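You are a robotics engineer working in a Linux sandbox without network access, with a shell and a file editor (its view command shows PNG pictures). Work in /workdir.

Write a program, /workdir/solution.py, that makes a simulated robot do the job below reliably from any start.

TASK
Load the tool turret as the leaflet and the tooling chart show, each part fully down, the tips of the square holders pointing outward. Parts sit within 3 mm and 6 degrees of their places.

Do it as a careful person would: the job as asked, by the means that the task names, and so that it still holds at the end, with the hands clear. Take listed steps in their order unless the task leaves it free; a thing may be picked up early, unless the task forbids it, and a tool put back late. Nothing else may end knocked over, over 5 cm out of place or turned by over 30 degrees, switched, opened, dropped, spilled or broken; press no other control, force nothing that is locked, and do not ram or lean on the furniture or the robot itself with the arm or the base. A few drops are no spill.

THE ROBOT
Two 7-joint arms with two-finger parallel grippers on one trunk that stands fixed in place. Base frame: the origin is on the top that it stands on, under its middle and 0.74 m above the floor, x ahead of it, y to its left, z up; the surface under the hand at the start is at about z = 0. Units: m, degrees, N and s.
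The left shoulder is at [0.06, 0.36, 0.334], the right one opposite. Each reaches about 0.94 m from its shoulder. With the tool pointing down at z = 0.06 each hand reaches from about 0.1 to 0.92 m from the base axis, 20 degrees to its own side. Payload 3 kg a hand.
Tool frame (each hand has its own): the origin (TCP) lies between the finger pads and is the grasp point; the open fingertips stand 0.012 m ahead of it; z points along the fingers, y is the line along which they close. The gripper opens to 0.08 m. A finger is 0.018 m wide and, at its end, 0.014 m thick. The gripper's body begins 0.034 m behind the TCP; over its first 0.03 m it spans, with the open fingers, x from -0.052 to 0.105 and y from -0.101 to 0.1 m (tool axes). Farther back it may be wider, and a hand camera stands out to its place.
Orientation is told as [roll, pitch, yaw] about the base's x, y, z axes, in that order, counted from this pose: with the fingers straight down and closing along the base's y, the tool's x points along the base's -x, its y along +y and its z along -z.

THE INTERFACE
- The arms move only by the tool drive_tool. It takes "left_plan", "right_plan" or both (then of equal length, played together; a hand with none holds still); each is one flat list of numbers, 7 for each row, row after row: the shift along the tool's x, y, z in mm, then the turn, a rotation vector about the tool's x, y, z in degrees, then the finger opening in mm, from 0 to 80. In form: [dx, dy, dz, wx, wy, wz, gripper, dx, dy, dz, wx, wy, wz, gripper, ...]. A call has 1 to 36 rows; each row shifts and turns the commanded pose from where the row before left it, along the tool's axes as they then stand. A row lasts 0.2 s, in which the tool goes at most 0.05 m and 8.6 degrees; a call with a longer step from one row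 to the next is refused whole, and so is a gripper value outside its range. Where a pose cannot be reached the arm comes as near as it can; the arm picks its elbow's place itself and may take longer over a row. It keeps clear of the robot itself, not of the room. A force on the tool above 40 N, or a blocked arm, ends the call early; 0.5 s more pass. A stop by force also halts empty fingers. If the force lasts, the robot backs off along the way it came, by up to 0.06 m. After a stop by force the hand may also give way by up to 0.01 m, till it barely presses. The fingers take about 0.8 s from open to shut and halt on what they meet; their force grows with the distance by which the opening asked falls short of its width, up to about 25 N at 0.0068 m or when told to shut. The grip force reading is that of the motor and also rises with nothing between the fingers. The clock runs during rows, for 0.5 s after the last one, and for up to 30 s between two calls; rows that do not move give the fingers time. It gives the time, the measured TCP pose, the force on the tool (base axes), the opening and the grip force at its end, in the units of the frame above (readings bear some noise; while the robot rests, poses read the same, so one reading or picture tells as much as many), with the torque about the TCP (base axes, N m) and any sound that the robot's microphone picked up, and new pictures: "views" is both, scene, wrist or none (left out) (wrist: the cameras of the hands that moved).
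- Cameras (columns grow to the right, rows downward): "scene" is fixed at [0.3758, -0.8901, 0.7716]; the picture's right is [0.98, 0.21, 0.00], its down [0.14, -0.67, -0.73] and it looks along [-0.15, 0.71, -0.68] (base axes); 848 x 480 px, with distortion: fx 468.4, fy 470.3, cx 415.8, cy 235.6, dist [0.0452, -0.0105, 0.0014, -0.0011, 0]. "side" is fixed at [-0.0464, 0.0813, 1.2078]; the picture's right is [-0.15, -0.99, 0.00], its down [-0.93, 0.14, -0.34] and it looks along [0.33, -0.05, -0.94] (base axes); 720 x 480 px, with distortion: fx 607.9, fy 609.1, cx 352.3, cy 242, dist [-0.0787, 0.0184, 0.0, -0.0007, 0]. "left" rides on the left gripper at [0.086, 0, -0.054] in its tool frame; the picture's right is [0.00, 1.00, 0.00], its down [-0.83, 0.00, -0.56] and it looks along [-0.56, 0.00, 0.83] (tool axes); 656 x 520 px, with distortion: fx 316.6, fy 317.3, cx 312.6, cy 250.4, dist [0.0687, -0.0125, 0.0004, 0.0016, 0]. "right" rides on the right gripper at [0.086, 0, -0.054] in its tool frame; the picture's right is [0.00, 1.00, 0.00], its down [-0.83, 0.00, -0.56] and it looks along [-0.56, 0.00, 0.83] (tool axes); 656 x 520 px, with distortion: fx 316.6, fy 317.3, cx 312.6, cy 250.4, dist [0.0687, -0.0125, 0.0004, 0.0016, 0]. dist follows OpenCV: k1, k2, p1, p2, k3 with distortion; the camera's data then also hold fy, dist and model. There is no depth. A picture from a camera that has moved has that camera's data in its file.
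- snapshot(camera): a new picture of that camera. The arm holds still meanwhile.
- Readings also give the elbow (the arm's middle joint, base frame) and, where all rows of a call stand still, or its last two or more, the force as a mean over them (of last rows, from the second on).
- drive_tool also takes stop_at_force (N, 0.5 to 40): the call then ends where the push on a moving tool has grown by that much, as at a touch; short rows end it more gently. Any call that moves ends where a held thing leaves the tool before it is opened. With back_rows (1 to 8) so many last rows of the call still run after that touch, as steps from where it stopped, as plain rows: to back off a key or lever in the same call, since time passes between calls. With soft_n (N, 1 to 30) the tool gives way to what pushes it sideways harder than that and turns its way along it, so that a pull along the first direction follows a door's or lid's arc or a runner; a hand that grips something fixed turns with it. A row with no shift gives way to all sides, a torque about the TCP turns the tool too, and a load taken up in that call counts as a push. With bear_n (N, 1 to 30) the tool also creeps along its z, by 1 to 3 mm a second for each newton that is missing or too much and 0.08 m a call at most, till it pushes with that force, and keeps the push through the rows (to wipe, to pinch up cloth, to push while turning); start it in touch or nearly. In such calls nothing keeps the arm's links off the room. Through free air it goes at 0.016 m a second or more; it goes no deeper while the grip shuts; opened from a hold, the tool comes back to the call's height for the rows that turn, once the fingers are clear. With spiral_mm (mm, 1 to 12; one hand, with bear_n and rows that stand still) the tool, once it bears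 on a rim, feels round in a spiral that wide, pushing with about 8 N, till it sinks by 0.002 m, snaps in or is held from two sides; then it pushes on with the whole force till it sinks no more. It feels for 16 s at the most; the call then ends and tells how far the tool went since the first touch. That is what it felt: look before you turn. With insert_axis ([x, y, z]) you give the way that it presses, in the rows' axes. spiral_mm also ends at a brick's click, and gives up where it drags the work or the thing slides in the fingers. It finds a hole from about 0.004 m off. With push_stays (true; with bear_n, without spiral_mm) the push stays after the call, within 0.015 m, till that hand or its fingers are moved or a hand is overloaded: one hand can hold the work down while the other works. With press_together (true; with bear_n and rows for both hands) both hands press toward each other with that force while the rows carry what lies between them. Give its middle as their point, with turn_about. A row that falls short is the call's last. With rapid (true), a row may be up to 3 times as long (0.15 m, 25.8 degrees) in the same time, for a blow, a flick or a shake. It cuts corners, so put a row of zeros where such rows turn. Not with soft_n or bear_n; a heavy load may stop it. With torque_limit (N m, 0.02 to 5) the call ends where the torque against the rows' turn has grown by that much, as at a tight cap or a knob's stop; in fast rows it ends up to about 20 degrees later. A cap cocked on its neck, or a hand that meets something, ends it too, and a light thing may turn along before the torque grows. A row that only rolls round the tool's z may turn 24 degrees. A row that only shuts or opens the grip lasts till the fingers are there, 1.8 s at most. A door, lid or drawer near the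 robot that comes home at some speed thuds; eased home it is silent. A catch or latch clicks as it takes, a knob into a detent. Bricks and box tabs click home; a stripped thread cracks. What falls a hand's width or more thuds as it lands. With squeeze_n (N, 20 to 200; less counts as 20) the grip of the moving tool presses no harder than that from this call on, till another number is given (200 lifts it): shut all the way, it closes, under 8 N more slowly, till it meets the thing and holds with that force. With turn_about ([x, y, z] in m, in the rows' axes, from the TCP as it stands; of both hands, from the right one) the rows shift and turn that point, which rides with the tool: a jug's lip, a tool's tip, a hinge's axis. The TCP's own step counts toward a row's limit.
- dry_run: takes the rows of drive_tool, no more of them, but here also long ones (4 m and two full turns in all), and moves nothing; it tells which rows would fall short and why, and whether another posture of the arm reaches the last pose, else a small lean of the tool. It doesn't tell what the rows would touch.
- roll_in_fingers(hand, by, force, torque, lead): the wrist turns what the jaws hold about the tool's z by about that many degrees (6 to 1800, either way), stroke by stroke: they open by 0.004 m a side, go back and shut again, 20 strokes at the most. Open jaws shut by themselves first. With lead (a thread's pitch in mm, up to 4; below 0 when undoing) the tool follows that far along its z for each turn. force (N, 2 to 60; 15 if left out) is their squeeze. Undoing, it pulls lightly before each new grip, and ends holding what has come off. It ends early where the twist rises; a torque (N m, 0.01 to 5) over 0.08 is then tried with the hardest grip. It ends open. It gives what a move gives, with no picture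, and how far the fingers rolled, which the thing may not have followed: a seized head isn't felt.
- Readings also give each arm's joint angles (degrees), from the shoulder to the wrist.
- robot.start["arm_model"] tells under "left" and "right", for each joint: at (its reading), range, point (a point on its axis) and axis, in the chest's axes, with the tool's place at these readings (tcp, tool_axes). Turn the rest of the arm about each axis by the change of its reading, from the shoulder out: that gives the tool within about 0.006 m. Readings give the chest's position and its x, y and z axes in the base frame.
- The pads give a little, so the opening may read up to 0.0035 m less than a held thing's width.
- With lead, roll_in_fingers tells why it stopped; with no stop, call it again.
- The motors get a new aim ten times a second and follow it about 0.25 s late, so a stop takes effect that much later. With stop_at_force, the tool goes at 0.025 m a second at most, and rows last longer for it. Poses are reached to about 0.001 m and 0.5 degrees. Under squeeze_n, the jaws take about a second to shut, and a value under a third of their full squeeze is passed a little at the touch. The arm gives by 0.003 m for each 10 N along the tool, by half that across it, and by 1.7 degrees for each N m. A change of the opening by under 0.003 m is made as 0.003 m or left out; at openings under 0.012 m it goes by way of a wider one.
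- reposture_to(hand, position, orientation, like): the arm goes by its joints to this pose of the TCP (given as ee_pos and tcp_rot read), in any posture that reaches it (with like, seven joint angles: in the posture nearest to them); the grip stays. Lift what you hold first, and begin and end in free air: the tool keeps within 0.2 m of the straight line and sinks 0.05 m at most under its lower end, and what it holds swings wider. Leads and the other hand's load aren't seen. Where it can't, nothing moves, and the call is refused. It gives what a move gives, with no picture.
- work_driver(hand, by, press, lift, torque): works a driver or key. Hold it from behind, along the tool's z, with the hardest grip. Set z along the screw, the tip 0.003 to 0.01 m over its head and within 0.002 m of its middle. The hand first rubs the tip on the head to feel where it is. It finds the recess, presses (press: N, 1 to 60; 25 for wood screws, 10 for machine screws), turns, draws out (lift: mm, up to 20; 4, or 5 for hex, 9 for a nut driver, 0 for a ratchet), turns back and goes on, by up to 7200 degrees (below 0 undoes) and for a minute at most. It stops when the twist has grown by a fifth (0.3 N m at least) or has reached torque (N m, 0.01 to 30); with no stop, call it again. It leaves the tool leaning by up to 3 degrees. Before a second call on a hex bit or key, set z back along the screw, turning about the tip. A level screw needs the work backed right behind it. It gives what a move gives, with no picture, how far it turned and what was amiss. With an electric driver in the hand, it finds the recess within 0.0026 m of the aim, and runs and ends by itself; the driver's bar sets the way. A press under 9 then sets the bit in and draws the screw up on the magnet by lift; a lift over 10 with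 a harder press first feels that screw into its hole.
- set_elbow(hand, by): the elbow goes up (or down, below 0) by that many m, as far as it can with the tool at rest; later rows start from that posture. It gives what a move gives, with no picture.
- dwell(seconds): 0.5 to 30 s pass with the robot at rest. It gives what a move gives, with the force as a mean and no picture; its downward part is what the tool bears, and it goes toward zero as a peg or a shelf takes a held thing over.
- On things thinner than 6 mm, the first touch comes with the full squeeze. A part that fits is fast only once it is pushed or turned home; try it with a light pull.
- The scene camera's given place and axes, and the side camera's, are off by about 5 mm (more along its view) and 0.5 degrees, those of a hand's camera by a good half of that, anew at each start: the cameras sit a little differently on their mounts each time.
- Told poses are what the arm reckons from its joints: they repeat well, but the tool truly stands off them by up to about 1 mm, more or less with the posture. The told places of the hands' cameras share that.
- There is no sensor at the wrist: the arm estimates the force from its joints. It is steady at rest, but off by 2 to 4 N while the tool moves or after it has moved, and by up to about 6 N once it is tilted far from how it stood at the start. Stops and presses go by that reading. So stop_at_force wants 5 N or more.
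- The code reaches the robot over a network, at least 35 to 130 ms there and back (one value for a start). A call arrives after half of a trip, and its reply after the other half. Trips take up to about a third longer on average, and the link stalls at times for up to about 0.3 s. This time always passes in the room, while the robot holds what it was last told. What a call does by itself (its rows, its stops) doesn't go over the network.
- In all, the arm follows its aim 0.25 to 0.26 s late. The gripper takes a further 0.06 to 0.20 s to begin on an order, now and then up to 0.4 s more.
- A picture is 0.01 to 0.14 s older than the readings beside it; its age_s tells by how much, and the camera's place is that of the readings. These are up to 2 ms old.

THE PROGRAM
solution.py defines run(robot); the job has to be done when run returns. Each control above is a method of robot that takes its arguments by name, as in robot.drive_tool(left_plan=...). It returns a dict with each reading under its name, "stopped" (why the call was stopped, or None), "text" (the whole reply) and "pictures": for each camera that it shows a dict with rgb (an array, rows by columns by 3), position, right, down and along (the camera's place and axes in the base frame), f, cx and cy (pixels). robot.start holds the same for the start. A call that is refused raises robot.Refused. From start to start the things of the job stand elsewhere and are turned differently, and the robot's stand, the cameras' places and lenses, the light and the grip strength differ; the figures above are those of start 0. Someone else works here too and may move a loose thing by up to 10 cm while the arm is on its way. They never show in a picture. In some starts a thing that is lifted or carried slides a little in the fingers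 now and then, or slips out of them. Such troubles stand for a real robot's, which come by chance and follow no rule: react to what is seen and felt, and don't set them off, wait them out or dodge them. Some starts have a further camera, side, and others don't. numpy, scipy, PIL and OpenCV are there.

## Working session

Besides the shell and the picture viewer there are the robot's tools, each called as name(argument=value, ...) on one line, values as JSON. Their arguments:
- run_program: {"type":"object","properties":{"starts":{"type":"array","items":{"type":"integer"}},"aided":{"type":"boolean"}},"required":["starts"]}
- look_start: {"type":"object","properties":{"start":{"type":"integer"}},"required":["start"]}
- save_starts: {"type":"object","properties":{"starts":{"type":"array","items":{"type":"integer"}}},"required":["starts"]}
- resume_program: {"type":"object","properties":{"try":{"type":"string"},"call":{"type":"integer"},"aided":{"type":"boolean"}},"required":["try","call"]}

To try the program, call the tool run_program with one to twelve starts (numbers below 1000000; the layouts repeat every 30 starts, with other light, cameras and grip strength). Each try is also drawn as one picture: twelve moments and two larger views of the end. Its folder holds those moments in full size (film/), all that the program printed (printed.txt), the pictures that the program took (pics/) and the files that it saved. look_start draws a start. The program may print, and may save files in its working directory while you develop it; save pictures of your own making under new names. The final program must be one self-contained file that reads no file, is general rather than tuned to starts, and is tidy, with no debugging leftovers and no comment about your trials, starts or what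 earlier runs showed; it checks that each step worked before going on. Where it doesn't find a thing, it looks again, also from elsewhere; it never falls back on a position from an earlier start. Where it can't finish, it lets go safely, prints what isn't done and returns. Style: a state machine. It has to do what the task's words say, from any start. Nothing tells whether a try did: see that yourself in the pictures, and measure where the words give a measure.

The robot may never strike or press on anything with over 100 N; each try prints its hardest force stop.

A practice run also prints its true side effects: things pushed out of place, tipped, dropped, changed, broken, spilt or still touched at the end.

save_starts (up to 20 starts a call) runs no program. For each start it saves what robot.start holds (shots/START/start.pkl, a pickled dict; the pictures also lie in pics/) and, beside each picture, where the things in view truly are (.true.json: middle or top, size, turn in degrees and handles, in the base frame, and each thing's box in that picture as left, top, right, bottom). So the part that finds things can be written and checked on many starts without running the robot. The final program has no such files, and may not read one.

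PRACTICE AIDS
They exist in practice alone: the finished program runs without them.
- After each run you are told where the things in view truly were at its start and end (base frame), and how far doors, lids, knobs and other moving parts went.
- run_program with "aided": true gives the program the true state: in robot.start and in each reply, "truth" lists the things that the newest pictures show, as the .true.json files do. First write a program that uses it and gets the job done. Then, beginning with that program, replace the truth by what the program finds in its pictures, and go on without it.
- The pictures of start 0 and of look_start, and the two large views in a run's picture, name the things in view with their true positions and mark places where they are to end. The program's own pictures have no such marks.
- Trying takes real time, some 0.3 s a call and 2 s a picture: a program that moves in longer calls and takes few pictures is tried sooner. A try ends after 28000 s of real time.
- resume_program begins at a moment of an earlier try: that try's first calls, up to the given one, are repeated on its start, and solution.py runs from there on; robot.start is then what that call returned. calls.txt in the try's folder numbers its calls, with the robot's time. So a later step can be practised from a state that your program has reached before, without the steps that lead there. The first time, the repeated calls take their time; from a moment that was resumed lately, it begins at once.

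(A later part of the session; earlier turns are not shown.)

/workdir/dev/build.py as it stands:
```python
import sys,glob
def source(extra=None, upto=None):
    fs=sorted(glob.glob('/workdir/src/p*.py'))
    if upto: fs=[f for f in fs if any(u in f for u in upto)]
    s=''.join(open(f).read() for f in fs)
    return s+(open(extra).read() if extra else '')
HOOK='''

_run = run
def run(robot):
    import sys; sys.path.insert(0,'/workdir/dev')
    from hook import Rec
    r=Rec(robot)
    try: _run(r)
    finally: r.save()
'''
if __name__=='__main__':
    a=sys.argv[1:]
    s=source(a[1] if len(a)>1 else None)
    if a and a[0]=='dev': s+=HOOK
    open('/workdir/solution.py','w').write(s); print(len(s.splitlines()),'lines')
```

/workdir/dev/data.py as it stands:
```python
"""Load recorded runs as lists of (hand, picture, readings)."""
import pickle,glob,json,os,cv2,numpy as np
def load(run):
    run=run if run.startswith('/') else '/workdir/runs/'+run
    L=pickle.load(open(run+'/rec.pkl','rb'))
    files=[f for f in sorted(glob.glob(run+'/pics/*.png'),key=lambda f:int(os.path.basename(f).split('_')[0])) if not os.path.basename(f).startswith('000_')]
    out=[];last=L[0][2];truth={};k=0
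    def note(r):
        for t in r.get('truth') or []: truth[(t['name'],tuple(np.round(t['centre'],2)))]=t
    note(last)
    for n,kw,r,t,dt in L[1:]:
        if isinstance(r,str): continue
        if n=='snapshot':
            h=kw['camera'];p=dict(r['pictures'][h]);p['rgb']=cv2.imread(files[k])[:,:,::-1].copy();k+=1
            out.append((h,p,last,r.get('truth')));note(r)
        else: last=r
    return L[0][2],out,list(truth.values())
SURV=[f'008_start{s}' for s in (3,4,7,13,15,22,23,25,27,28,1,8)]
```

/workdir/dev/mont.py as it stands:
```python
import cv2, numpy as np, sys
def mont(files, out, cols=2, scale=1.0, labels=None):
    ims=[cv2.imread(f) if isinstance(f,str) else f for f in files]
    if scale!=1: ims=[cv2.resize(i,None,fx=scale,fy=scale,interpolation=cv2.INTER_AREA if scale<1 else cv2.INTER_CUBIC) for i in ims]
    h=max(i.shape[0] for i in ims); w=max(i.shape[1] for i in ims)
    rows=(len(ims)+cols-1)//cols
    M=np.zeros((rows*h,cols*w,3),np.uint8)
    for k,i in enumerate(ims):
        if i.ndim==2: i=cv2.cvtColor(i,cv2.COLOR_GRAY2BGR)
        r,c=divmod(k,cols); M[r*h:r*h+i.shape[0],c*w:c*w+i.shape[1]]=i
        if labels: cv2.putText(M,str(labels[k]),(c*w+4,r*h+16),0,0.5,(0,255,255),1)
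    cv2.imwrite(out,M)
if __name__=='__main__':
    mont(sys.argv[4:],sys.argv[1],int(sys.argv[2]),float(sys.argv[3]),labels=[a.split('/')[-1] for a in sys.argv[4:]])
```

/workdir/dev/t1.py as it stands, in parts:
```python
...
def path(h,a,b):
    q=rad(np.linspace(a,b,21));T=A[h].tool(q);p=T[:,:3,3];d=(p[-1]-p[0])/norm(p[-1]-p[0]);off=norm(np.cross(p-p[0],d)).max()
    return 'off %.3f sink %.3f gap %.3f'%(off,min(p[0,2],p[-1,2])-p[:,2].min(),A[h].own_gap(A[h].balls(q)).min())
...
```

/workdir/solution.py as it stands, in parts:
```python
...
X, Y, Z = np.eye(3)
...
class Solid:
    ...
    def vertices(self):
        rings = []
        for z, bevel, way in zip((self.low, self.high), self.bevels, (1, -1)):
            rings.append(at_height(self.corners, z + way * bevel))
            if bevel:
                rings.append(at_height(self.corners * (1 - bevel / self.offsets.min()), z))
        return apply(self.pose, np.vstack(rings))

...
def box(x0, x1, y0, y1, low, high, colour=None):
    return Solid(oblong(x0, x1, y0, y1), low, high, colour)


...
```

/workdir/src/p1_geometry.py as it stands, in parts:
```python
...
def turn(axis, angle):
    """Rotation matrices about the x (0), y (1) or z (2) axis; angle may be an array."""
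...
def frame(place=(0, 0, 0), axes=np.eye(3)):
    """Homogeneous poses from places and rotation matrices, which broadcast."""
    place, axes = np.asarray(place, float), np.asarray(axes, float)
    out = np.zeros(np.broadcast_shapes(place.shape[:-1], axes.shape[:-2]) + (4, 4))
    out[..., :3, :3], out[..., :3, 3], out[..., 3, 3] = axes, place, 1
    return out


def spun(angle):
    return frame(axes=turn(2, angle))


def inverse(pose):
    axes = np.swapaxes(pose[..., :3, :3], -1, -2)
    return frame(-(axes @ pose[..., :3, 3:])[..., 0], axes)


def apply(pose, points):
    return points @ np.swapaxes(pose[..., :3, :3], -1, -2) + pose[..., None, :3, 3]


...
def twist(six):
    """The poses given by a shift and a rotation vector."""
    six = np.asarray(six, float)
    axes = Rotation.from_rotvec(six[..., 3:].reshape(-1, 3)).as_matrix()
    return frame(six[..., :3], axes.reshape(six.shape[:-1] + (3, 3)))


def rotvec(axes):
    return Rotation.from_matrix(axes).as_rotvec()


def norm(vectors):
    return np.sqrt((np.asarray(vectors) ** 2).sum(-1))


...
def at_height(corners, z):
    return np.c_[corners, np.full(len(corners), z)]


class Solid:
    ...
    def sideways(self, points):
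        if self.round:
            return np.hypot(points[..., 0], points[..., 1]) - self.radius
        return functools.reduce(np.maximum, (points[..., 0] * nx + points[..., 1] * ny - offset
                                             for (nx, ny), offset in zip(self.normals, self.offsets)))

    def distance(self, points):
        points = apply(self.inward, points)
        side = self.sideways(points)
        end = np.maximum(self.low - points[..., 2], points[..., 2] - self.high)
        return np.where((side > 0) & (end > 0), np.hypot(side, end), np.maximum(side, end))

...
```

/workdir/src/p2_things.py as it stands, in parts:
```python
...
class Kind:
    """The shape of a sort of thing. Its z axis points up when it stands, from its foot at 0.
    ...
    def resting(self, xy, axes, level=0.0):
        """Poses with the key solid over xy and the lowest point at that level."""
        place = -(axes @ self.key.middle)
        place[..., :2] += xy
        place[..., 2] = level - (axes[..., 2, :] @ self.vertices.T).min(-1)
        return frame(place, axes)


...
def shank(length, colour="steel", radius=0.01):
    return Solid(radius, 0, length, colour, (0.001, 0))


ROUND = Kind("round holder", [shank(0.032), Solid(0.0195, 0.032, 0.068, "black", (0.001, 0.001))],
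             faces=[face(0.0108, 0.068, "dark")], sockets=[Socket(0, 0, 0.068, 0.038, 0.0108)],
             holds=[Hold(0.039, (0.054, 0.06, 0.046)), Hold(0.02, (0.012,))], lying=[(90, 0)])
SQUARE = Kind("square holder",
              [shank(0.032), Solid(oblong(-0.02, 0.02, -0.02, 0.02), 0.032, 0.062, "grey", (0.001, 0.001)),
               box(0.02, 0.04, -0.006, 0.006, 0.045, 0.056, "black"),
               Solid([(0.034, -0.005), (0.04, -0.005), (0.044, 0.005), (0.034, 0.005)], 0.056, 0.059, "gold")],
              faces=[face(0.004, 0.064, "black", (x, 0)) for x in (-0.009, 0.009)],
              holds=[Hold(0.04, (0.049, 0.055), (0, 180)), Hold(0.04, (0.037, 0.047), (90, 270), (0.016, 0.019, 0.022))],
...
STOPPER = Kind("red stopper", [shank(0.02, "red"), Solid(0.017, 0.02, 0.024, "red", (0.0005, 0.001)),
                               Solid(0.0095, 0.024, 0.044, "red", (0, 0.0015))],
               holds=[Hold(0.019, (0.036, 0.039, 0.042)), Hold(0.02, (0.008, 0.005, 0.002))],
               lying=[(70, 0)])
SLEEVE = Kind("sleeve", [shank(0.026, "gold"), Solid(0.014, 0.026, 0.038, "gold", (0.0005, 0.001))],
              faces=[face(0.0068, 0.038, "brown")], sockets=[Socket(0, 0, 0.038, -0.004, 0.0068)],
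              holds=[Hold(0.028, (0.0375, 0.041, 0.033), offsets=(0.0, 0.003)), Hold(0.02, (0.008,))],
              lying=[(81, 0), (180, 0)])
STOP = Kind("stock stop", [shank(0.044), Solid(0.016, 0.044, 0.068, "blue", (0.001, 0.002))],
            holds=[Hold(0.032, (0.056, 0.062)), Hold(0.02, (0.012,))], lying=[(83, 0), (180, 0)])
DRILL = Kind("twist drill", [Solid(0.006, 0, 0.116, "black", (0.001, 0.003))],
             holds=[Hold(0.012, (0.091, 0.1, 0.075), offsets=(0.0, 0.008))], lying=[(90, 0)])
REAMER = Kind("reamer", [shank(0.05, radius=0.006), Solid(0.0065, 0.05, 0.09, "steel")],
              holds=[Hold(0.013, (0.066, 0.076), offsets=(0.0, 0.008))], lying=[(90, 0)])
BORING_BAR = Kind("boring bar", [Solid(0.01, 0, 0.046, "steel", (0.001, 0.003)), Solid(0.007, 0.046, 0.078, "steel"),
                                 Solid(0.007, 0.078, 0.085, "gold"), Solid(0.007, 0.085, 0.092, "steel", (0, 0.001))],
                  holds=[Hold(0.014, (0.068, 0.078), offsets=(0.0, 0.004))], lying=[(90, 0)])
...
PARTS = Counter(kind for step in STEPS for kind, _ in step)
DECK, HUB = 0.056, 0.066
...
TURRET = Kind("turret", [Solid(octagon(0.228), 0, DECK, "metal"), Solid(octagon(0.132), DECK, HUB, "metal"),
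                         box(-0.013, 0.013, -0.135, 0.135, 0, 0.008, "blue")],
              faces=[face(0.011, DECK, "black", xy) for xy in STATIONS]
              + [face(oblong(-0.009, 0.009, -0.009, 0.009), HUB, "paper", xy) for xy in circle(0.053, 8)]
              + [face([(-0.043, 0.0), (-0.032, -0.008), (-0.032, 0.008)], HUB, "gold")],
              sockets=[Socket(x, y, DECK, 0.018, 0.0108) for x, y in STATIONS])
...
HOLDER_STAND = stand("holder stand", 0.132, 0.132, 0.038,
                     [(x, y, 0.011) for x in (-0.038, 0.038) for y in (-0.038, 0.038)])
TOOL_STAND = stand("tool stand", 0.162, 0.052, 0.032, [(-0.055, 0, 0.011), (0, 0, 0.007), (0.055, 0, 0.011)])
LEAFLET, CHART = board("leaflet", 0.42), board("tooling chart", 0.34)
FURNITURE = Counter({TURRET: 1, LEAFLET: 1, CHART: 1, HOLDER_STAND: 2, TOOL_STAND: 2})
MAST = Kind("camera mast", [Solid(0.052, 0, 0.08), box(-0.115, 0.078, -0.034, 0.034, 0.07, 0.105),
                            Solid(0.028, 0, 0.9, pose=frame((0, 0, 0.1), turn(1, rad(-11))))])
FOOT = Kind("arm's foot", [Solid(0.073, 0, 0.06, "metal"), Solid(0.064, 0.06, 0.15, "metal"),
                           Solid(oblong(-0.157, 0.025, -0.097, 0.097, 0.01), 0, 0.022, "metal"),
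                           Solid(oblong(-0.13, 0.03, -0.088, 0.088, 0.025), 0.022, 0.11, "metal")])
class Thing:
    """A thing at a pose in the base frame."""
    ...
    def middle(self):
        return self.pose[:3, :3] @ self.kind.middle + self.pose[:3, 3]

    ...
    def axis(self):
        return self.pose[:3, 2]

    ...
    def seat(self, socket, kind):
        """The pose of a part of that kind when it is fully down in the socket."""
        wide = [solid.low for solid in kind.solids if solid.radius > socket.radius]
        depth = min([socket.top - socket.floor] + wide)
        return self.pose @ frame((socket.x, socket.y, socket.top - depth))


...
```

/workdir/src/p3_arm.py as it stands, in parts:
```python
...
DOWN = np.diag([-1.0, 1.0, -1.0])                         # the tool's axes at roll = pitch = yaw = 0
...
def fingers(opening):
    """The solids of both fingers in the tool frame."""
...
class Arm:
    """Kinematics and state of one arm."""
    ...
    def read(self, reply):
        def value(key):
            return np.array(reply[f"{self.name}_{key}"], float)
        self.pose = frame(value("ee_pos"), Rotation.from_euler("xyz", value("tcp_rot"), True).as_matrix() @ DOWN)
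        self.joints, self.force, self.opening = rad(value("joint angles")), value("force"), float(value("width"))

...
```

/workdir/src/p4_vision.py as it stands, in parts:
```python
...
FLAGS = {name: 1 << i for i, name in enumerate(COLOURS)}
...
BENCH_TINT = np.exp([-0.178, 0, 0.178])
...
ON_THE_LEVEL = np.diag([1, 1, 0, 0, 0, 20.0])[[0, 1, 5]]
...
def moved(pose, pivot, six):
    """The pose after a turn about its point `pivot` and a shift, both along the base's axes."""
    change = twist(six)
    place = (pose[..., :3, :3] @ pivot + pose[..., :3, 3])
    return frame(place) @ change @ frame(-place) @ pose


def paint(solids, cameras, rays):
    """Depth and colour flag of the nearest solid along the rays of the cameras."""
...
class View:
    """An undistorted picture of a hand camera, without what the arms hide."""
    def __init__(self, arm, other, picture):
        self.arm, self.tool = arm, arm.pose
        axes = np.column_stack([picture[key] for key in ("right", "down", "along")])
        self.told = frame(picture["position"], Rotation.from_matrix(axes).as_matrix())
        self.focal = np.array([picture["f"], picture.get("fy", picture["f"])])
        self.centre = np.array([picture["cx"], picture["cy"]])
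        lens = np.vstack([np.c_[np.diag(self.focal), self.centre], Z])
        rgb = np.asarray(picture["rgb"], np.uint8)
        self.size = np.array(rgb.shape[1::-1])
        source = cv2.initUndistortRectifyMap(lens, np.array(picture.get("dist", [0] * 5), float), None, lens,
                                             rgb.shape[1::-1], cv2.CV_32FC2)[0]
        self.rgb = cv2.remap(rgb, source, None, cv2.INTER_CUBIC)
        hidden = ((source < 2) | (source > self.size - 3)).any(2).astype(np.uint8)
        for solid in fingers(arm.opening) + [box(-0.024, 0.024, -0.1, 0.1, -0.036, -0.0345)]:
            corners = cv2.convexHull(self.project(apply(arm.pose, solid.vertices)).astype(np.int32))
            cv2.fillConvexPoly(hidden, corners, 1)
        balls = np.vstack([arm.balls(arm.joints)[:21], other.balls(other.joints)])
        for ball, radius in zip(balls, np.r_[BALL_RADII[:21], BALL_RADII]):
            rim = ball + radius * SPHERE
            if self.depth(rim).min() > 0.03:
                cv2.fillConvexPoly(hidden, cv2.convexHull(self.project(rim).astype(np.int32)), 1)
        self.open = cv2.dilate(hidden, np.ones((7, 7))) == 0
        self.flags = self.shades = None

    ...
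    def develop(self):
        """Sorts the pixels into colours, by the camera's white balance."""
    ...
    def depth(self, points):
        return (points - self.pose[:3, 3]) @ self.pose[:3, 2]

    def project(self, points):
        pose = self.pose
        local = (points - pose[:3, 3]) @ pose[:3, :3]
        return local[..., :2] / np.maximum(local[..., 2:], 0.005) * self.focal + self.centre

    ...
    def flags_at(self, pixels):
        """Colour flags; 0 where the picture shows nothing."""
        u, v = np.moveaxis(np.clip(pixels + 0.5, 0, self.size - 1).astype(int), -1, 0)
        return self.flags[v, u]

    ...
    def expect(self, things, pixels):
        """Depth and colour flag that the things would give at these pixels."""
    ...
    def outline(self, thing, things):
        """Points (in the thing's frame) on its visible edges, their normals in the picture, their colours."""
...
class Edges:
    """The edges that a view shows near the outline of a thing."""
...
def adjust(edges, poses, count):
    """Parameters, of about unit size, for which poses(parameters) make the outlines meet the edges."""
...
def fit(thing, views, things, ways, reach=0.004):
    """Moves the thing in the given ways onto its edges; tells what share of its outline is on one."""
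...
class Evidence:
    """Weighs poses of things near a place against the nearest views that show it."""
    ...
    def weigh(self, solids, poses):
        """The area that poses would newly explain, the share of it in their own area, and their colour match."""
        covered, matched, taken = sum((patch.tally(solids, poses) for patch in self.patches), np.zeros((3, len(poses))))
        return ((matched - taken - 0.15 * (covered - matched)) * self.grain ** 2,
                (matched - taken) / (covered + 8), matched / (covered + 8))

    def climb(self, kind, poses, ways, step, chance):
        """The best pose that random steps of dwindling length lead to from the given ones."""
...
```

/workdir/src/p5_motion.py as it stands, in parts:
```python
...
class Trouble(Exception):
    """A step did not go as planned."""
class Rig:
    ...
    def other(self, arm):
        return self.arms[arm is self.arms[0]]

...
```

```bash
cd /workdir; python - <<'E'
s=open('/workdir/src/p4_vision.py').read()
s=s.replace("""        for solid in fingers(arm.opening) + [box""","""        hidden[[0, -1]] = hidden[:, [0, -1]] = 1
        for solid in fingers(arm.opening) + [box""")
open('/workdir/src/p4_vision.py','w').write(s)
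E
git mv 2>/dev/null; mv src/p5_motion.py src/p6_motion.py
cat > src/p5_scene.py <<'E'


# --------------------------------------------------------------------- what is on the bench

CELL = 0.005
GROUND = np.moveaxis(np.mgrid[-0.15:0.9:CELL, -1.0:1.0:CELL], 0, -1)


class Scene:
    """The things that are known, and the search for them in the views."""

    def __init__(self, arms):
        self.arms = arms
        self.things = [Thing(MAST)] + [Thing(FOOT, frame(arm.shoulder * (1, 1, 0))) for arm in arms]
        self.bench = None
        self.chance = np.random.default_rng(0)

    def all(self, *kinds):
        return [thing for thing in self.things if thing.kind in kinds]

    def without(self, *things):
        return [thing for thing in self.things if thing not in things]

    def missing(self):
        return PARTS + FURNITURE - Counter(thing.kind for thing in self.things)

    def balance(self, views):
        """Takes each camera's white balance from the commonest colour on the bench before the robot."""
        places = at_height(np.mgrid[0.05:0.55:0.01, -0.45:0.45:0.01].reshape(2, -1).T, 0)
        for arm in self.arms:
            samples = []
            for view in (view for view in views if view.arm is arm):
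                u, v = np.clip(view.project(places), 0, view.size - 1).astype(int).T
                samples.append(cv2.blur(view.rgb, (5, 5))[v, u][view.open[v, u]])
            samples = np.vstack(samples) + 1.0
            warmth = np.log(samples[:, 0] / samples[:, 2])
            counts, bounds = np.histogram(warmth, 100)
            commonest = bounds[ndimage.gaussian_filter1d(counts * 1.0, 1).argmax():][:2].mean()
            arm.white = np.median(samples[abs(warmth - commonest) < 0.07], 0) / BENCH_TINT
        for view in views:
            view.develop()

    def votes(self, views, colour, height, blur):
        """For each cell of the ground, how much of what is seen at that height over it has the colour."""
        places = at_height(GROUND.reshape(-1, 2), height)
        seen, agreed = np.zeros((2, len(places)), np.float32)
        for view in views:
            pixels = view.project(places)
            flags = view.flags_at(pixels)
            shown = np.flatnonzero(flags)
            coarse = np.moveaxis(np.mgrid[0:view.size[0] + 6:6, 0:view.size[1] + 6:6], 0, -1)
            known = view.expect(self.things, coarse.reshape(-1, 2))[0].reshape(coarse.shape[:2])
            shown = shown[known[tuple((pixels[shown] / 6 + 0.5).astype(int).T)] > view.depth(places[shown])]
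            seen[shown] += 1
            agreed[shown] += flags[shown] & FLAGS[colour] > 0
        seen, agreed = (cv2.GaussianBlur(sums.reshape(GROUND.shape[:2]), (0, 0), blur / CELL) for sums in (seen, agreed))
        return agreed / (seen + 0.5)

    def find_bench(self, views):
        top = ndimage.binary_opening(self.votes(views, "bench", 0, CELL) > 0.35, iterations=4)
        labels = ndimage.label(top)[0]
        if not labels.any():
            raise Trouble("the bench is not to be seen")
        (x0, y0), (x1, y1) = np.percentile(GROUND[labels == np.bincount(labels[top]).argmax()], (0, 100), 0)
        self.bench = Thing(Kind("bench", [box(x0, x1, y0, y1, -0.03, 0, "bench")]))
        self.things.append(Thing(Kind("back wall", [box(x1, x1 + 0.1, y0, y1, 0, 0.9)])))

    def level(self, place):
        """The height of the bench, or of the turret or stand on it, under the place."""
        above = frame((*place[:2], 0.2), DOWN)
        return max([0] + [0.2 - float(paint(thing.kind.solids, inverse(thing.pose) @ above, np.float32(Z[:, None]))[0][0])
                          for thing in self.all(TURRET, HOLDER_STAND, TOOL_STAND)])

    def leads(self, kinds, views, heights):
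        """The likeliest places for the key solid of one of these kinds, which look much alike."""
        key = kinds[0].key
        blur = np.clip(key.radius * 0.4, CELL * 0.6, 0.035)
        votes = np.array([np.max([self.votes(views, colour, height, blur) for colour in {kind.key.colour for kind in kinds}], 0)
                          for height in heights])
        votes *= self.bench.kind.key.sideways(GROUND) < 0
        best = votes.max(0)
        peaks = (best == ndimage.maximum_filter(best, int(4 * blur / CELL) + 3)) & (best > 0.15)
        places = np.c_[GROUND[peaks], np.array(heights)[votes.argmax(0)[peaks]]]
        return places[np.argsort(-best[peaks])[:10 + 3 * len(kinds)]]

    def evidence(self, kind, views, place, spread, ignored=(), fineness=1):
        grain = np.sqrt(kind.size * min(kind.key.radius, kind.size)) / 9 / fineness
        return Evidence(views, place, kind.size + spread, grain, self.without(*ignored) + [self.bench])

    def guess(self, kind, views, place):
        """The best pose of a thing of that kind at rest near the place, with the evidence for it."""
        spread = max(0.012, kind.size * 0.4)
        evidence = self.evidence(kind, views, place, spread + norm(kind.key.middle - kind.middle))
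        level = self.level(place) if kind in PARTS else 0
        poses = []
        for axes in kind.rests:
            upright = abs(axes[2, 2]) > 0.99
            yaws = np.arange(1 if upright and kind.symmetric else 12) * np.pi / 6
            ways = ON_THE_LEVEL * (1, 1, 1, 1, 1, 0.035 / kind.size)
            poses.append(evidence.climb(kind, kind.resting(place[:2], turn(2, yaws) @ axes, level),
                                        ways[:2] if len(yaws) == 1 else ways, spread / 1.5, self.chance))
            if evidence.weigh(kind.solids, poses[0][None])[1][0] > 0.8:
                break
        gains = evidence.weigh(kind.solids, np.array(poses))[0]
        thing = Thing(kind, poses[np.argmax(gains * np.where(np.arange(len(poses)), 1, 1.04))])
        if not kind.symmetric:
            self.choose_spin(thing, views)
        return thing, evidence.views

    def choose_spin(self, thing, views):
        """Picks among the poses that a turn about its own axis makes look nearly the same."""
        count = {TURRET: 8, SQUARE: 4}.get(thing.kind, 1)
        poses = thing.pose @ spun(np.arange(count) * 2 * np.pi / count)
        evidence = self.evidence(thing.kind, views, thing.middle, 0.02, [thing], 3)
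        thing.pose = poses[evidence.weigh(thing.kind.solids + thing.kind.faces, poses)[0].argmax()]

    def merit(self, thing, views):
        """The area that the thing explains in the views, the share of it in its own, and its colour match."""
        evidence = self.evidence(thing.kind, views, thing.middle, 0.003, [thing], 1.5)
        return np.ravel(evidence.weigh(thing.kind.solids + thing.kind.faces, thing.pose[None]))

    def overlaps(self, thing):
        points = apply(thing.pose, thing.kind.surface if thing.kind in PARTS else thing.kind.middle[None])
        return any((other.distance(points) < -0.004).mean() > 0.15 for other in self.without(thing))

    def search(self, views):
        """Looks through the views for all that is missing, the large things first."""
        for kinds, heights in (([TURRET], [DECK]), ([LEAFLET, CHART], [0.06]), ([HOLDER_STAND], [0.036]), ([TOOL_STAND], [0.03])):
            self.search_at_rest(kinds, views, heights)
        self.search_sockets(views)
        for kinds in ([ROUND, SQUARE], [STOP], [STOPPER], [SLEEVE], [DRILL], [BORING_BAR, REAMER]):
            self.search_at_rest(kinds, views, [0.012, 0.028, 0.044, 0.06, 0.078])

    def search_at_rest(self, kinds, views, heights):
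        if not any(self.missing()[kind] for kind in kinds):
            return
        for place in self.leads(kinds, views, heights):
            wanted = [kind for kind in kinds if self.missing()[kind]]
            if not wanted or min(thing.distance(place[None])[0] for thing in self.things) < 0.002:
                continue
            guesses = [self.guess(kind, views, place) for kind in wanted]
            merits = [self.merit(*guess) for guess in guesses]
            best = np.argmax([merit[0] for merit in merits])
            thing, near = guesses[best]
            trace("lead", np.round(place, 3), [(g[0].kind.name, np.round(g[0].middle, 3), round(g[0].axis[2], 2), np.round(m * (1e4, 1, 1), 2)) for g, m in zip(guesses, merits)])
            if merits[best][1] > 0.3 and merits[best][2] > 0.5 and not self.overlaps(thing):
                fit(thing, near, self.things, ON_THE_LEVEL, 0.006)
                self.things.append(thing)

    def free_sockets(self, *kinds):
        for host in self.all(*kinds):
            for socket in host.kind.sockets:
                mouth = apply(host.pose, np.array([(socket.x, socket.y, socket.top - 0.003)]))
                if all(thing.distance(mouth)[0] > 0 for thing in self.without(host)):
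                    yield host, socket

    def search_sockets(self, views):
        """Looks for missing tools in the holes of the tool stands."""
        while True:
            options = [Thing(kind, host.seat(socket, kind)) for host, socket in self.free_sockets(TOOL_STAND)
                       for kind in (DRILL, REAMER, BORING_BAR)
                       if self.missing()[kind] and 0 < socket.radius - kind.shank.radius < 0.002]
            merits = [self.merit(thing, views) for thing in options]
            trace("sockets", [(t.kind.name, np.round(m * (1e4, 1, 1), 2)) for t, m in zip(options, merits)])
            if not options or max(merit[1] for merit in merits) < 0.25:
                return
            self.things.append(options[np.argmax([merit[1] for merit in merits])])

    def calibrate(self, views):
        """Finds how each hand camera sits on its mount, from what the views show of turret and stands."""
        marks = self.all(TURRET, HOLDER_STAND, TOOL_STAND)
        scale = np.r_[[0.004] * 3, [0.008] * 3]
        for reach in (0.006, 0.005, 0.003, 0.002, 0.001):
            pairs = [(view, thing) for view in views for thing in marks
                     if view.depth(thing.middle) > 0.05 and view.flags_at(view.project(thing.middle))]
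            edges = [Edges(view, thing, self.things, reach) for view, thing in pairs]
            mounts = [arm.mount for arm in self.arms]

            def posed(parameters):
                for arm, mount, change in zip(self.arms, mounts, parameters[:12].reshape(2, 6)):
                    arm.mount = mount @ twist(change * scale)
                return {thing: moved(thing.pose, thing.kind.middle, 0.004 * change @ ON_THE_LEVEL)
                        for thing, change in zip(marks, parameters[12:].reshape(-1, 3))}

            def poses(parameters):
                new = posed(parameters)
                return [new[thing] for _, thing in pairs]

            for thing, pose in posed(adjust(edges, poses, 12 + 3 * len(marks))).items():
                thing.pose = pose
E
cat > dev/v1.py <<'E'
import sys,time;sys.path.insert(0,'/workdir/dev')
from build import source
from data import *
from mont import mont
VERB=False
def trace(*a):
    if VERB: print(*a)
exec(compile(source(),'sol','exec'))
np.set_printoptions(precision=3,suppress=True,linewidth=190)
NM={'round tool holder':ROUND,'square tool holder':SQUARE,'blanking stopper':STOPPER,'reducing sleeve':SLEEVE,'stock stop':STOP,'holder stand':HOLDER_STAND,'twist drill':DRILL,'reamer':REAMER,'boring bar':BORING_BAR,'leaflet':LEAFLET,'tooling chart':CHART,'tool stand':TOOL_STAND}
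def views_of(run):
    st,V,T=load(run);arms=[Arm(h,st) for h in('left','right')];out=[]
    for h,p,rd,_ in V:
        for a in arms: a.read(rd)
        i=int(h=='right');out.append(View(arms[i],arms[1-i],p))
    return arms,out,T
def draw(view,things,z=1):
    im=cv2.resize(view.rgb[:,:,::-1],None,fx=z,fy=z,interpolation=cv2.INTER_CUBIC);im=np.ascontiguousarray(im);im[cv2.resize(view.open*1,None,fx=z,fy=z,interpolation=0)==0]//=2
    for t in things:
        p,n,c=view.outline(t,things)
        for u,v in ((view.project(apply(t.pose,p))+0.5)*z).astype(int): im[v,u]=(0,255,0) if t.kind in PARTS else (255,0,255)
    return im
def compare(sc,T,show=False):
    bad=[];E=[]
    for t in T:
        k=NM.get(t['name'])
        if not k: continue
        c=np.array(t['centre']);L=sc.all(k)
        if not L: bad.append(('missing',k.name,c));continue
        def mid(th): return apply(th.pose,((k.vertices.min(0)+k.vertices.max(0))/2)[None])[0]
        th=min(L,key=lambda th:norm(mid(th)-c));e=(mid(th)-c)*1000;tilt=np.degrees(np.arccos(np.clip(th.axis[2],-1,1)))
        yaw=np.degrees(np.arctan2(th.pose[1,0],th.pose[0,0]));dy=0
        if k is SQUARE and t['tilt']<3: dy=(yaw-t['yaw']+180)%360-180
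        if k in FURNITURE: m={HOLDER_STAND:90,TOOL_STAND:180}.get(k,360);dy=(yaw-t['yaw']-90+m/2)%m-m/2
        if k in PARTS: E.append(norm(e))
        if show or norm(e)>(2.5 if k not in(LEAFLET,CHART) else 6) or abs(tilt-t['tilt'])>4 or abs(dy)>3: bad.append((k.name,c,'err',np.round(e,1),'tilt',round(tilt),t['tilt'],'dyaw',round(dy,1)))
    for b in bad: print('    ',*b)
    print('   median err %.1f'%np.median(E),'missing',{k.name:n for k,n in sc.missing().items()})
def survey(run):
    t0=time.time();arms,V,T=views_of(run);sc=Scene(arms);sc.balance(V);t1=time.time();sc.find_bench(V)
    sc.search(V);t2=time.time();sc.calibrate(V);t3=time.time()
    print(run,'t %.1f %.1f %.1f'%(t1-t0,t2-t1,t3-t2),'bench',sc.bench.kind.vertices.min(0)[:2],sc.bench.kind.vertices.max(0)[:2],'turret',[(t.pose[:2,3],round(np.degrees(np.arctan2(t.pose[1,0],t.pose[0,0])),1)) for t in sc.all(TURRET)],*[np.round(np.r_[a.mount[:3,3]*1000,np.degrees(rotvec(a.mount[:3,:3]))],1) for a in arms])
    return sc,V,T
if __name__=='__main__':
    VERB=len(sys.argv)==2
    for run in sys.argv[1:] or SURV:
        sc,V,T=survey(run);compare(sc,T)
        if VERB: mont([draw(V[i],sc.things) for i in (1,2,3,10,11,12)],'/workdir/view/a.png',3)
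E
python dev/v1.py 008_start22 2>&1 | cut -c1-260
```

```text
sol:167: RuntimeWarning: divide by zero encountered in divide
sol:168: RuntimeWarning: invalid value encountered in multiply
lead [ 0.355 -0.095  0.056] [('turret', array([ 0.341, -0.101,  0.033]), np.float64(1.0), array([2198.63,    0.92,    0.94]))]
lead [0.61 0.04 0.06] [('leaflet', array([ 0.677, -0.098,  0.133]), np.float64(1.0), array([380.57,   0.81,   0.81])), ('tooling chart', array([ 0.617, -0.051,  0.133]), np.float64(1.0), array([553.44,   0.38,   0.75]))]
lead [ 0.59 -0.6   0.06] [('leaflet', array([ 0.661, -0.484,  0.132]), np.float64(1.0), array([306.29,   0.34,   0.8 ]))]
lead [ 0.295 -0.39   0.036] [('holder stand', array([ 0.293, -0.377,  0.019]), np.float64(1.0), array([922.6 ,   0.89,   0.9 ]))]
lead [0.295 0.175 0.036] [('holder stand', array([0.296, 0.177, 0.019]), np.float64(1.0), array([892.68,   0.91,   0.91]))]
lead [ 0.305 -0.465  0.03 ] [('tool stand', array([ 0.311, -0.49 ,  0.016]), np.float64(1.0), array([429.82,   0.83,   0.83]))]
lead [0.335 0.325 0.03 ] [('tool stand', array([0.339, 0.329, 0.016]), np.float64(1.0), array([426.46,   0.81,   0.82]))]
sockets [('boring bar', array([-34.03,  -0.76,   0.04])), ('twist drill', array([-19.62,  -0.41,   0.04])), ('reamer', array([4.63, 0.23, 0.53])), ('boring bar', array([-35.86,  -0.72,   0.06])), ('boring bar', array([15.57,  0.45,  0.6 ])), ('twist drill', ar
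sockets [('twist drill', array([-19.62,  -0.41,   0.04])), ('reamer', array([4.63, 0.23, 0.53])), ('twist drill', array([2.44, 0.12, 0.64])), ('reamer', array([-12.14,  -0.3 ,   0.22]))]
lead [0.435 0.005 0.06 ] [('round holder', array([0.437, 0.005, 0.034]), np.float64(1.0), array([39.71,  0.45,  0.69])), ('square holder', array([ 0.34 , -0.025,  0.02 ]), np.float64(0.0), array([1.83, 0.26, 0.51]))]
lead [ 0.235 -0.21   0.06 ] [('round holder', array([ 0.237, -0.211,  0.034]), np.float64(1.0), array([21.  ,  0.27,  0.55])), ('square holder', array([ 0.299, -0.192,  0.02 ]), np.float64(0.0), array([0., 0., 0.]))]
lead [0.255 0.04  0.06 ] [('round holder', array([0.253, 0.039, 0.034]), np.float64(1.0), array([23.04,  0.33,  0.54])), ('square holder', array([ 0.31, -0.06,  0.02]), np.float64(0.0), array([0., 0., 0.]))]
lead [ 0.125 -0.09   0.06 ] [('round holder', array([ 0.127, -0.088,  0.034]), np.float64(1.0), array([3.45, 0.12, 0.44])), ('square holder', array([ 0.123, -0.076,  0.05 ]), np.float64(0.0), array([-21.36,  -0.1 ,   0.43]))]
lead [ 0.5   -0.795  0.078] [('round holder', array([ 0.504, -0.817,  0.034]), np.float64(1.0), array([-12.14,  -0.24,   0.75])), ('square holder', array([ 0.475, -0.911,  0.02 ]), np.float64(0.0), array([-31.47,  -0.85,   0.12]))]
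lead [0.045 0.03  0.044] [('round holder', array([0.035, 0.01 , 0.034]), np.float64(1.0), array([0.  , 0.  , 0.84])), ('square holder', array([0.018, 0.021, 0.031]), np.float64(1.0), array([0.1 , 0.08, 0.23]))]
lead [ 0.28  -0.45   0.028] [('round holder', array([ 0.301, -0.444,  0.02 ]), np.float64(0.0), array([-13.3 ,  -0.15,   0.57])), ('square holder', array([ 0.301, -0.438,  0.05 ]), np.float64(0.0), array([-48.46,  -0.58,   0.17]))]
lead [0.76  0.145 0.06 ] [('round holder', array([0.778, 0.098, 0.034]), np.float64(1.0), array([0., 0., 0.])), ('square holder', array([0.784, 0.094, 0.031]), np.float64(1.0), array([0., 0., 0.]))]
lead [0.64  0.6   0.044] [('round holder', array([0.609, 0.614, 0.034]), np.float64(1.0), array([-4.68, -0.2 ,  0.66])), ('square holder', array([0.512, 0.598, 0.05 ]), np.float64(0.0), array([-15.81,  -0.66,   0.16]))]
lead [ 0.335 -0.45   0.028] [('round holder', array([ 0.269, -0.446,  0.02 ]), np.float64(0.0), array([-19.34,  -0.22,   0.54])), ('square holder', array([ 0.324, -0.511, -0.01 ]), np.float64(0.0), array([-42.62,  -0.28,   0.09]))]
lead [0.76  0.59  0.044] [('round holder', array([0.799, 0.584, 0.034]), np.float64(1.0), array([0., 0., 0.])), ('square holder', array([0.794, 0.573, 0.031]), np.float64(1.0), array([-0.31, -0.2 ,  0.  ]))]
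lead [ 0.575 -0.045  0.078] [('round holder', array([ 0.551, -0.062,  0.02 ]), np.float64(0.0), array([27.9 ,  0.51,  0.77])), ('square holder', array([ 0.598, -0.06 ,  0.031]), np.float64(1.0), array([42.03,  0.54,  0.62]))]
lead [0.72  0.6   0.028] [('round holder', array([0.67 , 0.613, 0.034]), np.float64(1.0), array([-2.6 , -0.08,  0.72])), ('square holder', array([0.795, 0.57 , 0.031]), np.float64(1.0), array([0., 0., 0.]))]
lead [0.765 0.36  0.028] [('round holder', array([0.795, 0.373, 0.034]), np.float64(1.0), array([0., 0., 0.])), ('square holder', array([0.804, 0.337, 0.031]), np.float64(1.0), array([0., 0., 0.]))]
lead [ 0.565 -0.09   0.078] [('round holder', array([ 0.554, -0.079,  0.02 ]), np.float64(0.0), array([26.31,  0.53,  0.76])), ('square holder', array([ 0.553, -0.082,  0.031]), np.float64(1.0), array([35.3 ,  0.48,  0.58]))]
lead [ 0.075 -0.47   0.044] [('stock stop', array([ 0.078, -0.471,  0.034]), np.float64(1.0), array([31.58,  0.45,  0.73]))]
lead [0.175 0.22  0.028] [('red stopper', array([0.174, 0.221, 0.022]), np.float64(1.0), array([45.92,  0.88,  0.89]))]
lead [ 0.365 -0.265  0.012] [('red stopper', array([ 0.361, -0.265,  0.017]), np.float64(0.34), array([48.67,  0.89,  0.9 ]))]
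lead [0.465 0.375 0.028] [('sleeve', array([0.465, 0.378, 0.019]), np.float64(1.0), array([40.6 ,  0.83,  0.84]))]
lead [ 0.31  -0.53   0.028] [('sleeve', array([ 0.315, -0.528,  0.019]), np.float64(1.0), array([33.28,  0.81,  0.82]))]
lead [ 0.235 -0.21   0.06 ] [('twist drill', array([ 0.239, -0.205,  0.058]), np.float64(1.0), array([1.24, 0.11, 0.5 ]))]
lead [0.26  0.04  0.078] [('twist drill', array([0.257, 0.035, 0.058]), np.float64(1.0), array([1.83, 0.13, 0.8 ]))]
lead [0.435 0.    0.078] [('twist drill', array([ 0.388, -0.019,  0.006]), np.float64(0.0), array([0.39, 0.38, 0.57]))]
lead [ 0.125 -0.09   0.06 ] [('twist drill', array([ 0.129, -0.087,  0.058]), np.float64(1.0), array([1.48, 0.11, 0.5 ]))]
lead [0.045 0.035 0.044] [('twist drill', array([ 0.021, -0.002,  0.058]), np.float64(1.0), array([-0.4 , -0.38,  0.45]))]
lead [ 0.395 -0.16   0.06 ] [('twist drill', array([ 0.386, -0.143,  0.006]), np.float64(0.0), array([0., 0., 0.]))]
lead [ 0.42 -0.1   0.06] [('twist drill', array([ 0.401, -0.089,  0.006]), np.float64(0.0), array([-0.12, -0.08,  0.24]))]
lead [ 0.28  -0.45   0.028] [('twist drill', array([ 0.289, -0.445,  0.006]), np.float64(0.0), array([1.45, 0.16, 0.64]))]
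lead [ 0.57  -0.095  0.078] [('twist drill', array([ 0.559, -0.077,  0.058]), np.float64(1.0), array([7.91, 0.47, 0.49]))]
lead [ 0.335 -0.185  0.06 ] [('twist drill', array([ 0.335, -0.185,  0.006]), np.float64(0.0), array([0., 0., 0.]))]
lead [ 0.395 -0.04   0.06 ] [('twist drill', array([ 0.388, -0.048,  0.006]), np.float64(0.0), array([0.09, 0.29, 0.41]))]
lead [ 0.485 -0.795  0.078] [('twist drill', array([ 0.491, -0.811,  0.006]), np.float64(0.0), array([-0.26, -0.01,  0.99]))]
lead [ 0.36  -0.04   0.078] [('reamer', array([ 0.343, -0.012,  0.045]), np.float64(1.0), array([4.67, 0.28, 0.97]))]
lead [ 0.36  -0.045  0.078] [('reamer', array([ 0.343, -0.012,  0.045]), np.float64(1.0), array([4.66, 0.28, 0.96]))]
lead [ 0.31  -0.045  0.078] [('reamer', array([ 0.283, -0.037,  0.045]), np.float64(1.0), array([4.73, 0.3 , 0.99]))]
lead [ 0.31  -0.05   0.078] [('reamer', array([ 0.283, -0.036,  0.045]), np.float64(1.0), array([4.98, 0.32, 0.99]))]
lead [ 0.38  -0.015  0.06 ] [('reamer', array([ 0.402, -0.042,  0.045]), np.float64(1.0), array([2.59, 0.14, 0.95]))]
lead [ 0.295 -0.015  0.06 ] [('reamer', array([ 0.283, -0.035,  0.045]), np.float64(1.0), array([4.98, 0.32, 0.99]))]
lead [ 0.33  -0.09   0.078] [('reamer', array([ 0.33 , -0.09 ,  0.045]), np.float64(1.0), array([0.  , 0.  , 0.99]))]
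lead [ 0.315 -0.125  0.078] [('reamer', array([ 0.284, -0.156,  0.045]), np.float64(1.0), array([3.41, 0.19, 0.97]))]
lead [ 0.25  -0.065  0.06 ] [('reamer', array([ 0.258, -0.096,  0.045]), np.float64(1.0), array([4.67, 0.29, 0.98]))]
lead [ 0.25  -0.135  0.06 ] [('reamer', array([ 0.257, -0.094,  0.045]), np.float64(1.0), array([4.61, 0.29, 0.96]))]
lead [ 0.25 -0.07  0.06] [('reamer', array([ 0.259, -0.095,  0.045]), np.float64(1.0), array([4.57, 0.28, 0.98]))]
lead [ 0.28  -0.12   0.078] [('reamer', array([ 0.258, -0.094,  0.045]), np.float64(1.0), array([4.48, 0.28, 0.97]))]
lead [ 0.38  -0.125  0.078] [('reamer', array([ 0.399, -0.153,  0.045]), np.float64(1.0), array([2.37, 0.13, 0.96]))]
lead [ 0.42 -0.14  0.06] [('reamer', array([ 0.399, -0.152,  0.045]), np.float64(1.0), array([2.44, 0.13, 0.97]))]
lead [0.41  0.115 0.044] [('reamer', array([0.41 , 0.117, 0.045]), np.float64(1.0), array([27.92,  0.93,  0.97]))]
008_start22 t 0.8 27.6 1.3 bench [-0.065 -0.8  ] [0.775 0.605] turret [(array([ 0.34, -0.1 ]), np.float64(-0.0))] [ 0.4 -0.6  0.3 -0.2 -0.2 -0.2] [ 1.6  1.2 -3.7 -0.  -0.1 -0.2]
     round holder [ 0.237 -0.21   0.034] err [ 16.5 249.2   0. ] tilt 0 0 dyaw 0
     round holder [ 0.126 -0.089  0.034] err [127.5 128.2   0. ] tilt 0 0 dyaw 0
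     missing square holder [0.422 0.111 0.033]
     missing square holder [ 0.449 -0.569  0.033]
     sleeve [ 0.316 -0.526  0.02 ] err [-1.  -2.2 -1. ] tilt 0 8 dyaw 0
     missing twist drill [0.338 0.328 0.062]
     reamer [ 0.312 -0.488  0.049] err [ 97. 604.  -4.] tilt 0 0 dyaw 0
     leaflet [ 0.626 -0.081  0.133] err [  35.8 -404.7   -0.5] tilt 0 0 dyaw -49.7
     tooling chart [ 0.64  -0.53   0.133] err [-16.7 477.9  -0.5] tilt 0 0 dyaw 13.3
   median err 2.4 missing {'square holder': 2, 'round holder': 2, 'twist drill': 1}
```

```bash
cd /workdir; cat > dev/v2.py <<'E'
from v1 import *
arms,V,T=views_of(sys.argv[1]);sc=Scene(arms);sc.balance(V)
PAL=[('bench',(140,90,40)),('steel',(200,200,120)),('metal',(170,170,170)),('grey',(0,170,0)),('cream',(120,230,230)),('paper',(255,255,255)),('black',(90,0,90)),('dark',(0,0,0)),('red',(0,0,255)),('gold',(0,150,255)),('blue',(255,0,0))]
def cls(v):
    im=np.full(v.rgb.shape,(255,0,255),np.uint8)
    for n,c in PAL: im[v.flags&FLAGS[n]>0]=c
    im[~v.open]=60;return im
I=[int(a) for a in sys.argv[2:]]
mont([V[i].rgb[:,:,::-1] for i in I]+[cls(V[i]) for i in I],'/workdir/view/a.png',len(I))
E
cd dev; python v2.py 008_start22 2 11 12
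```

```text
(no output)
```

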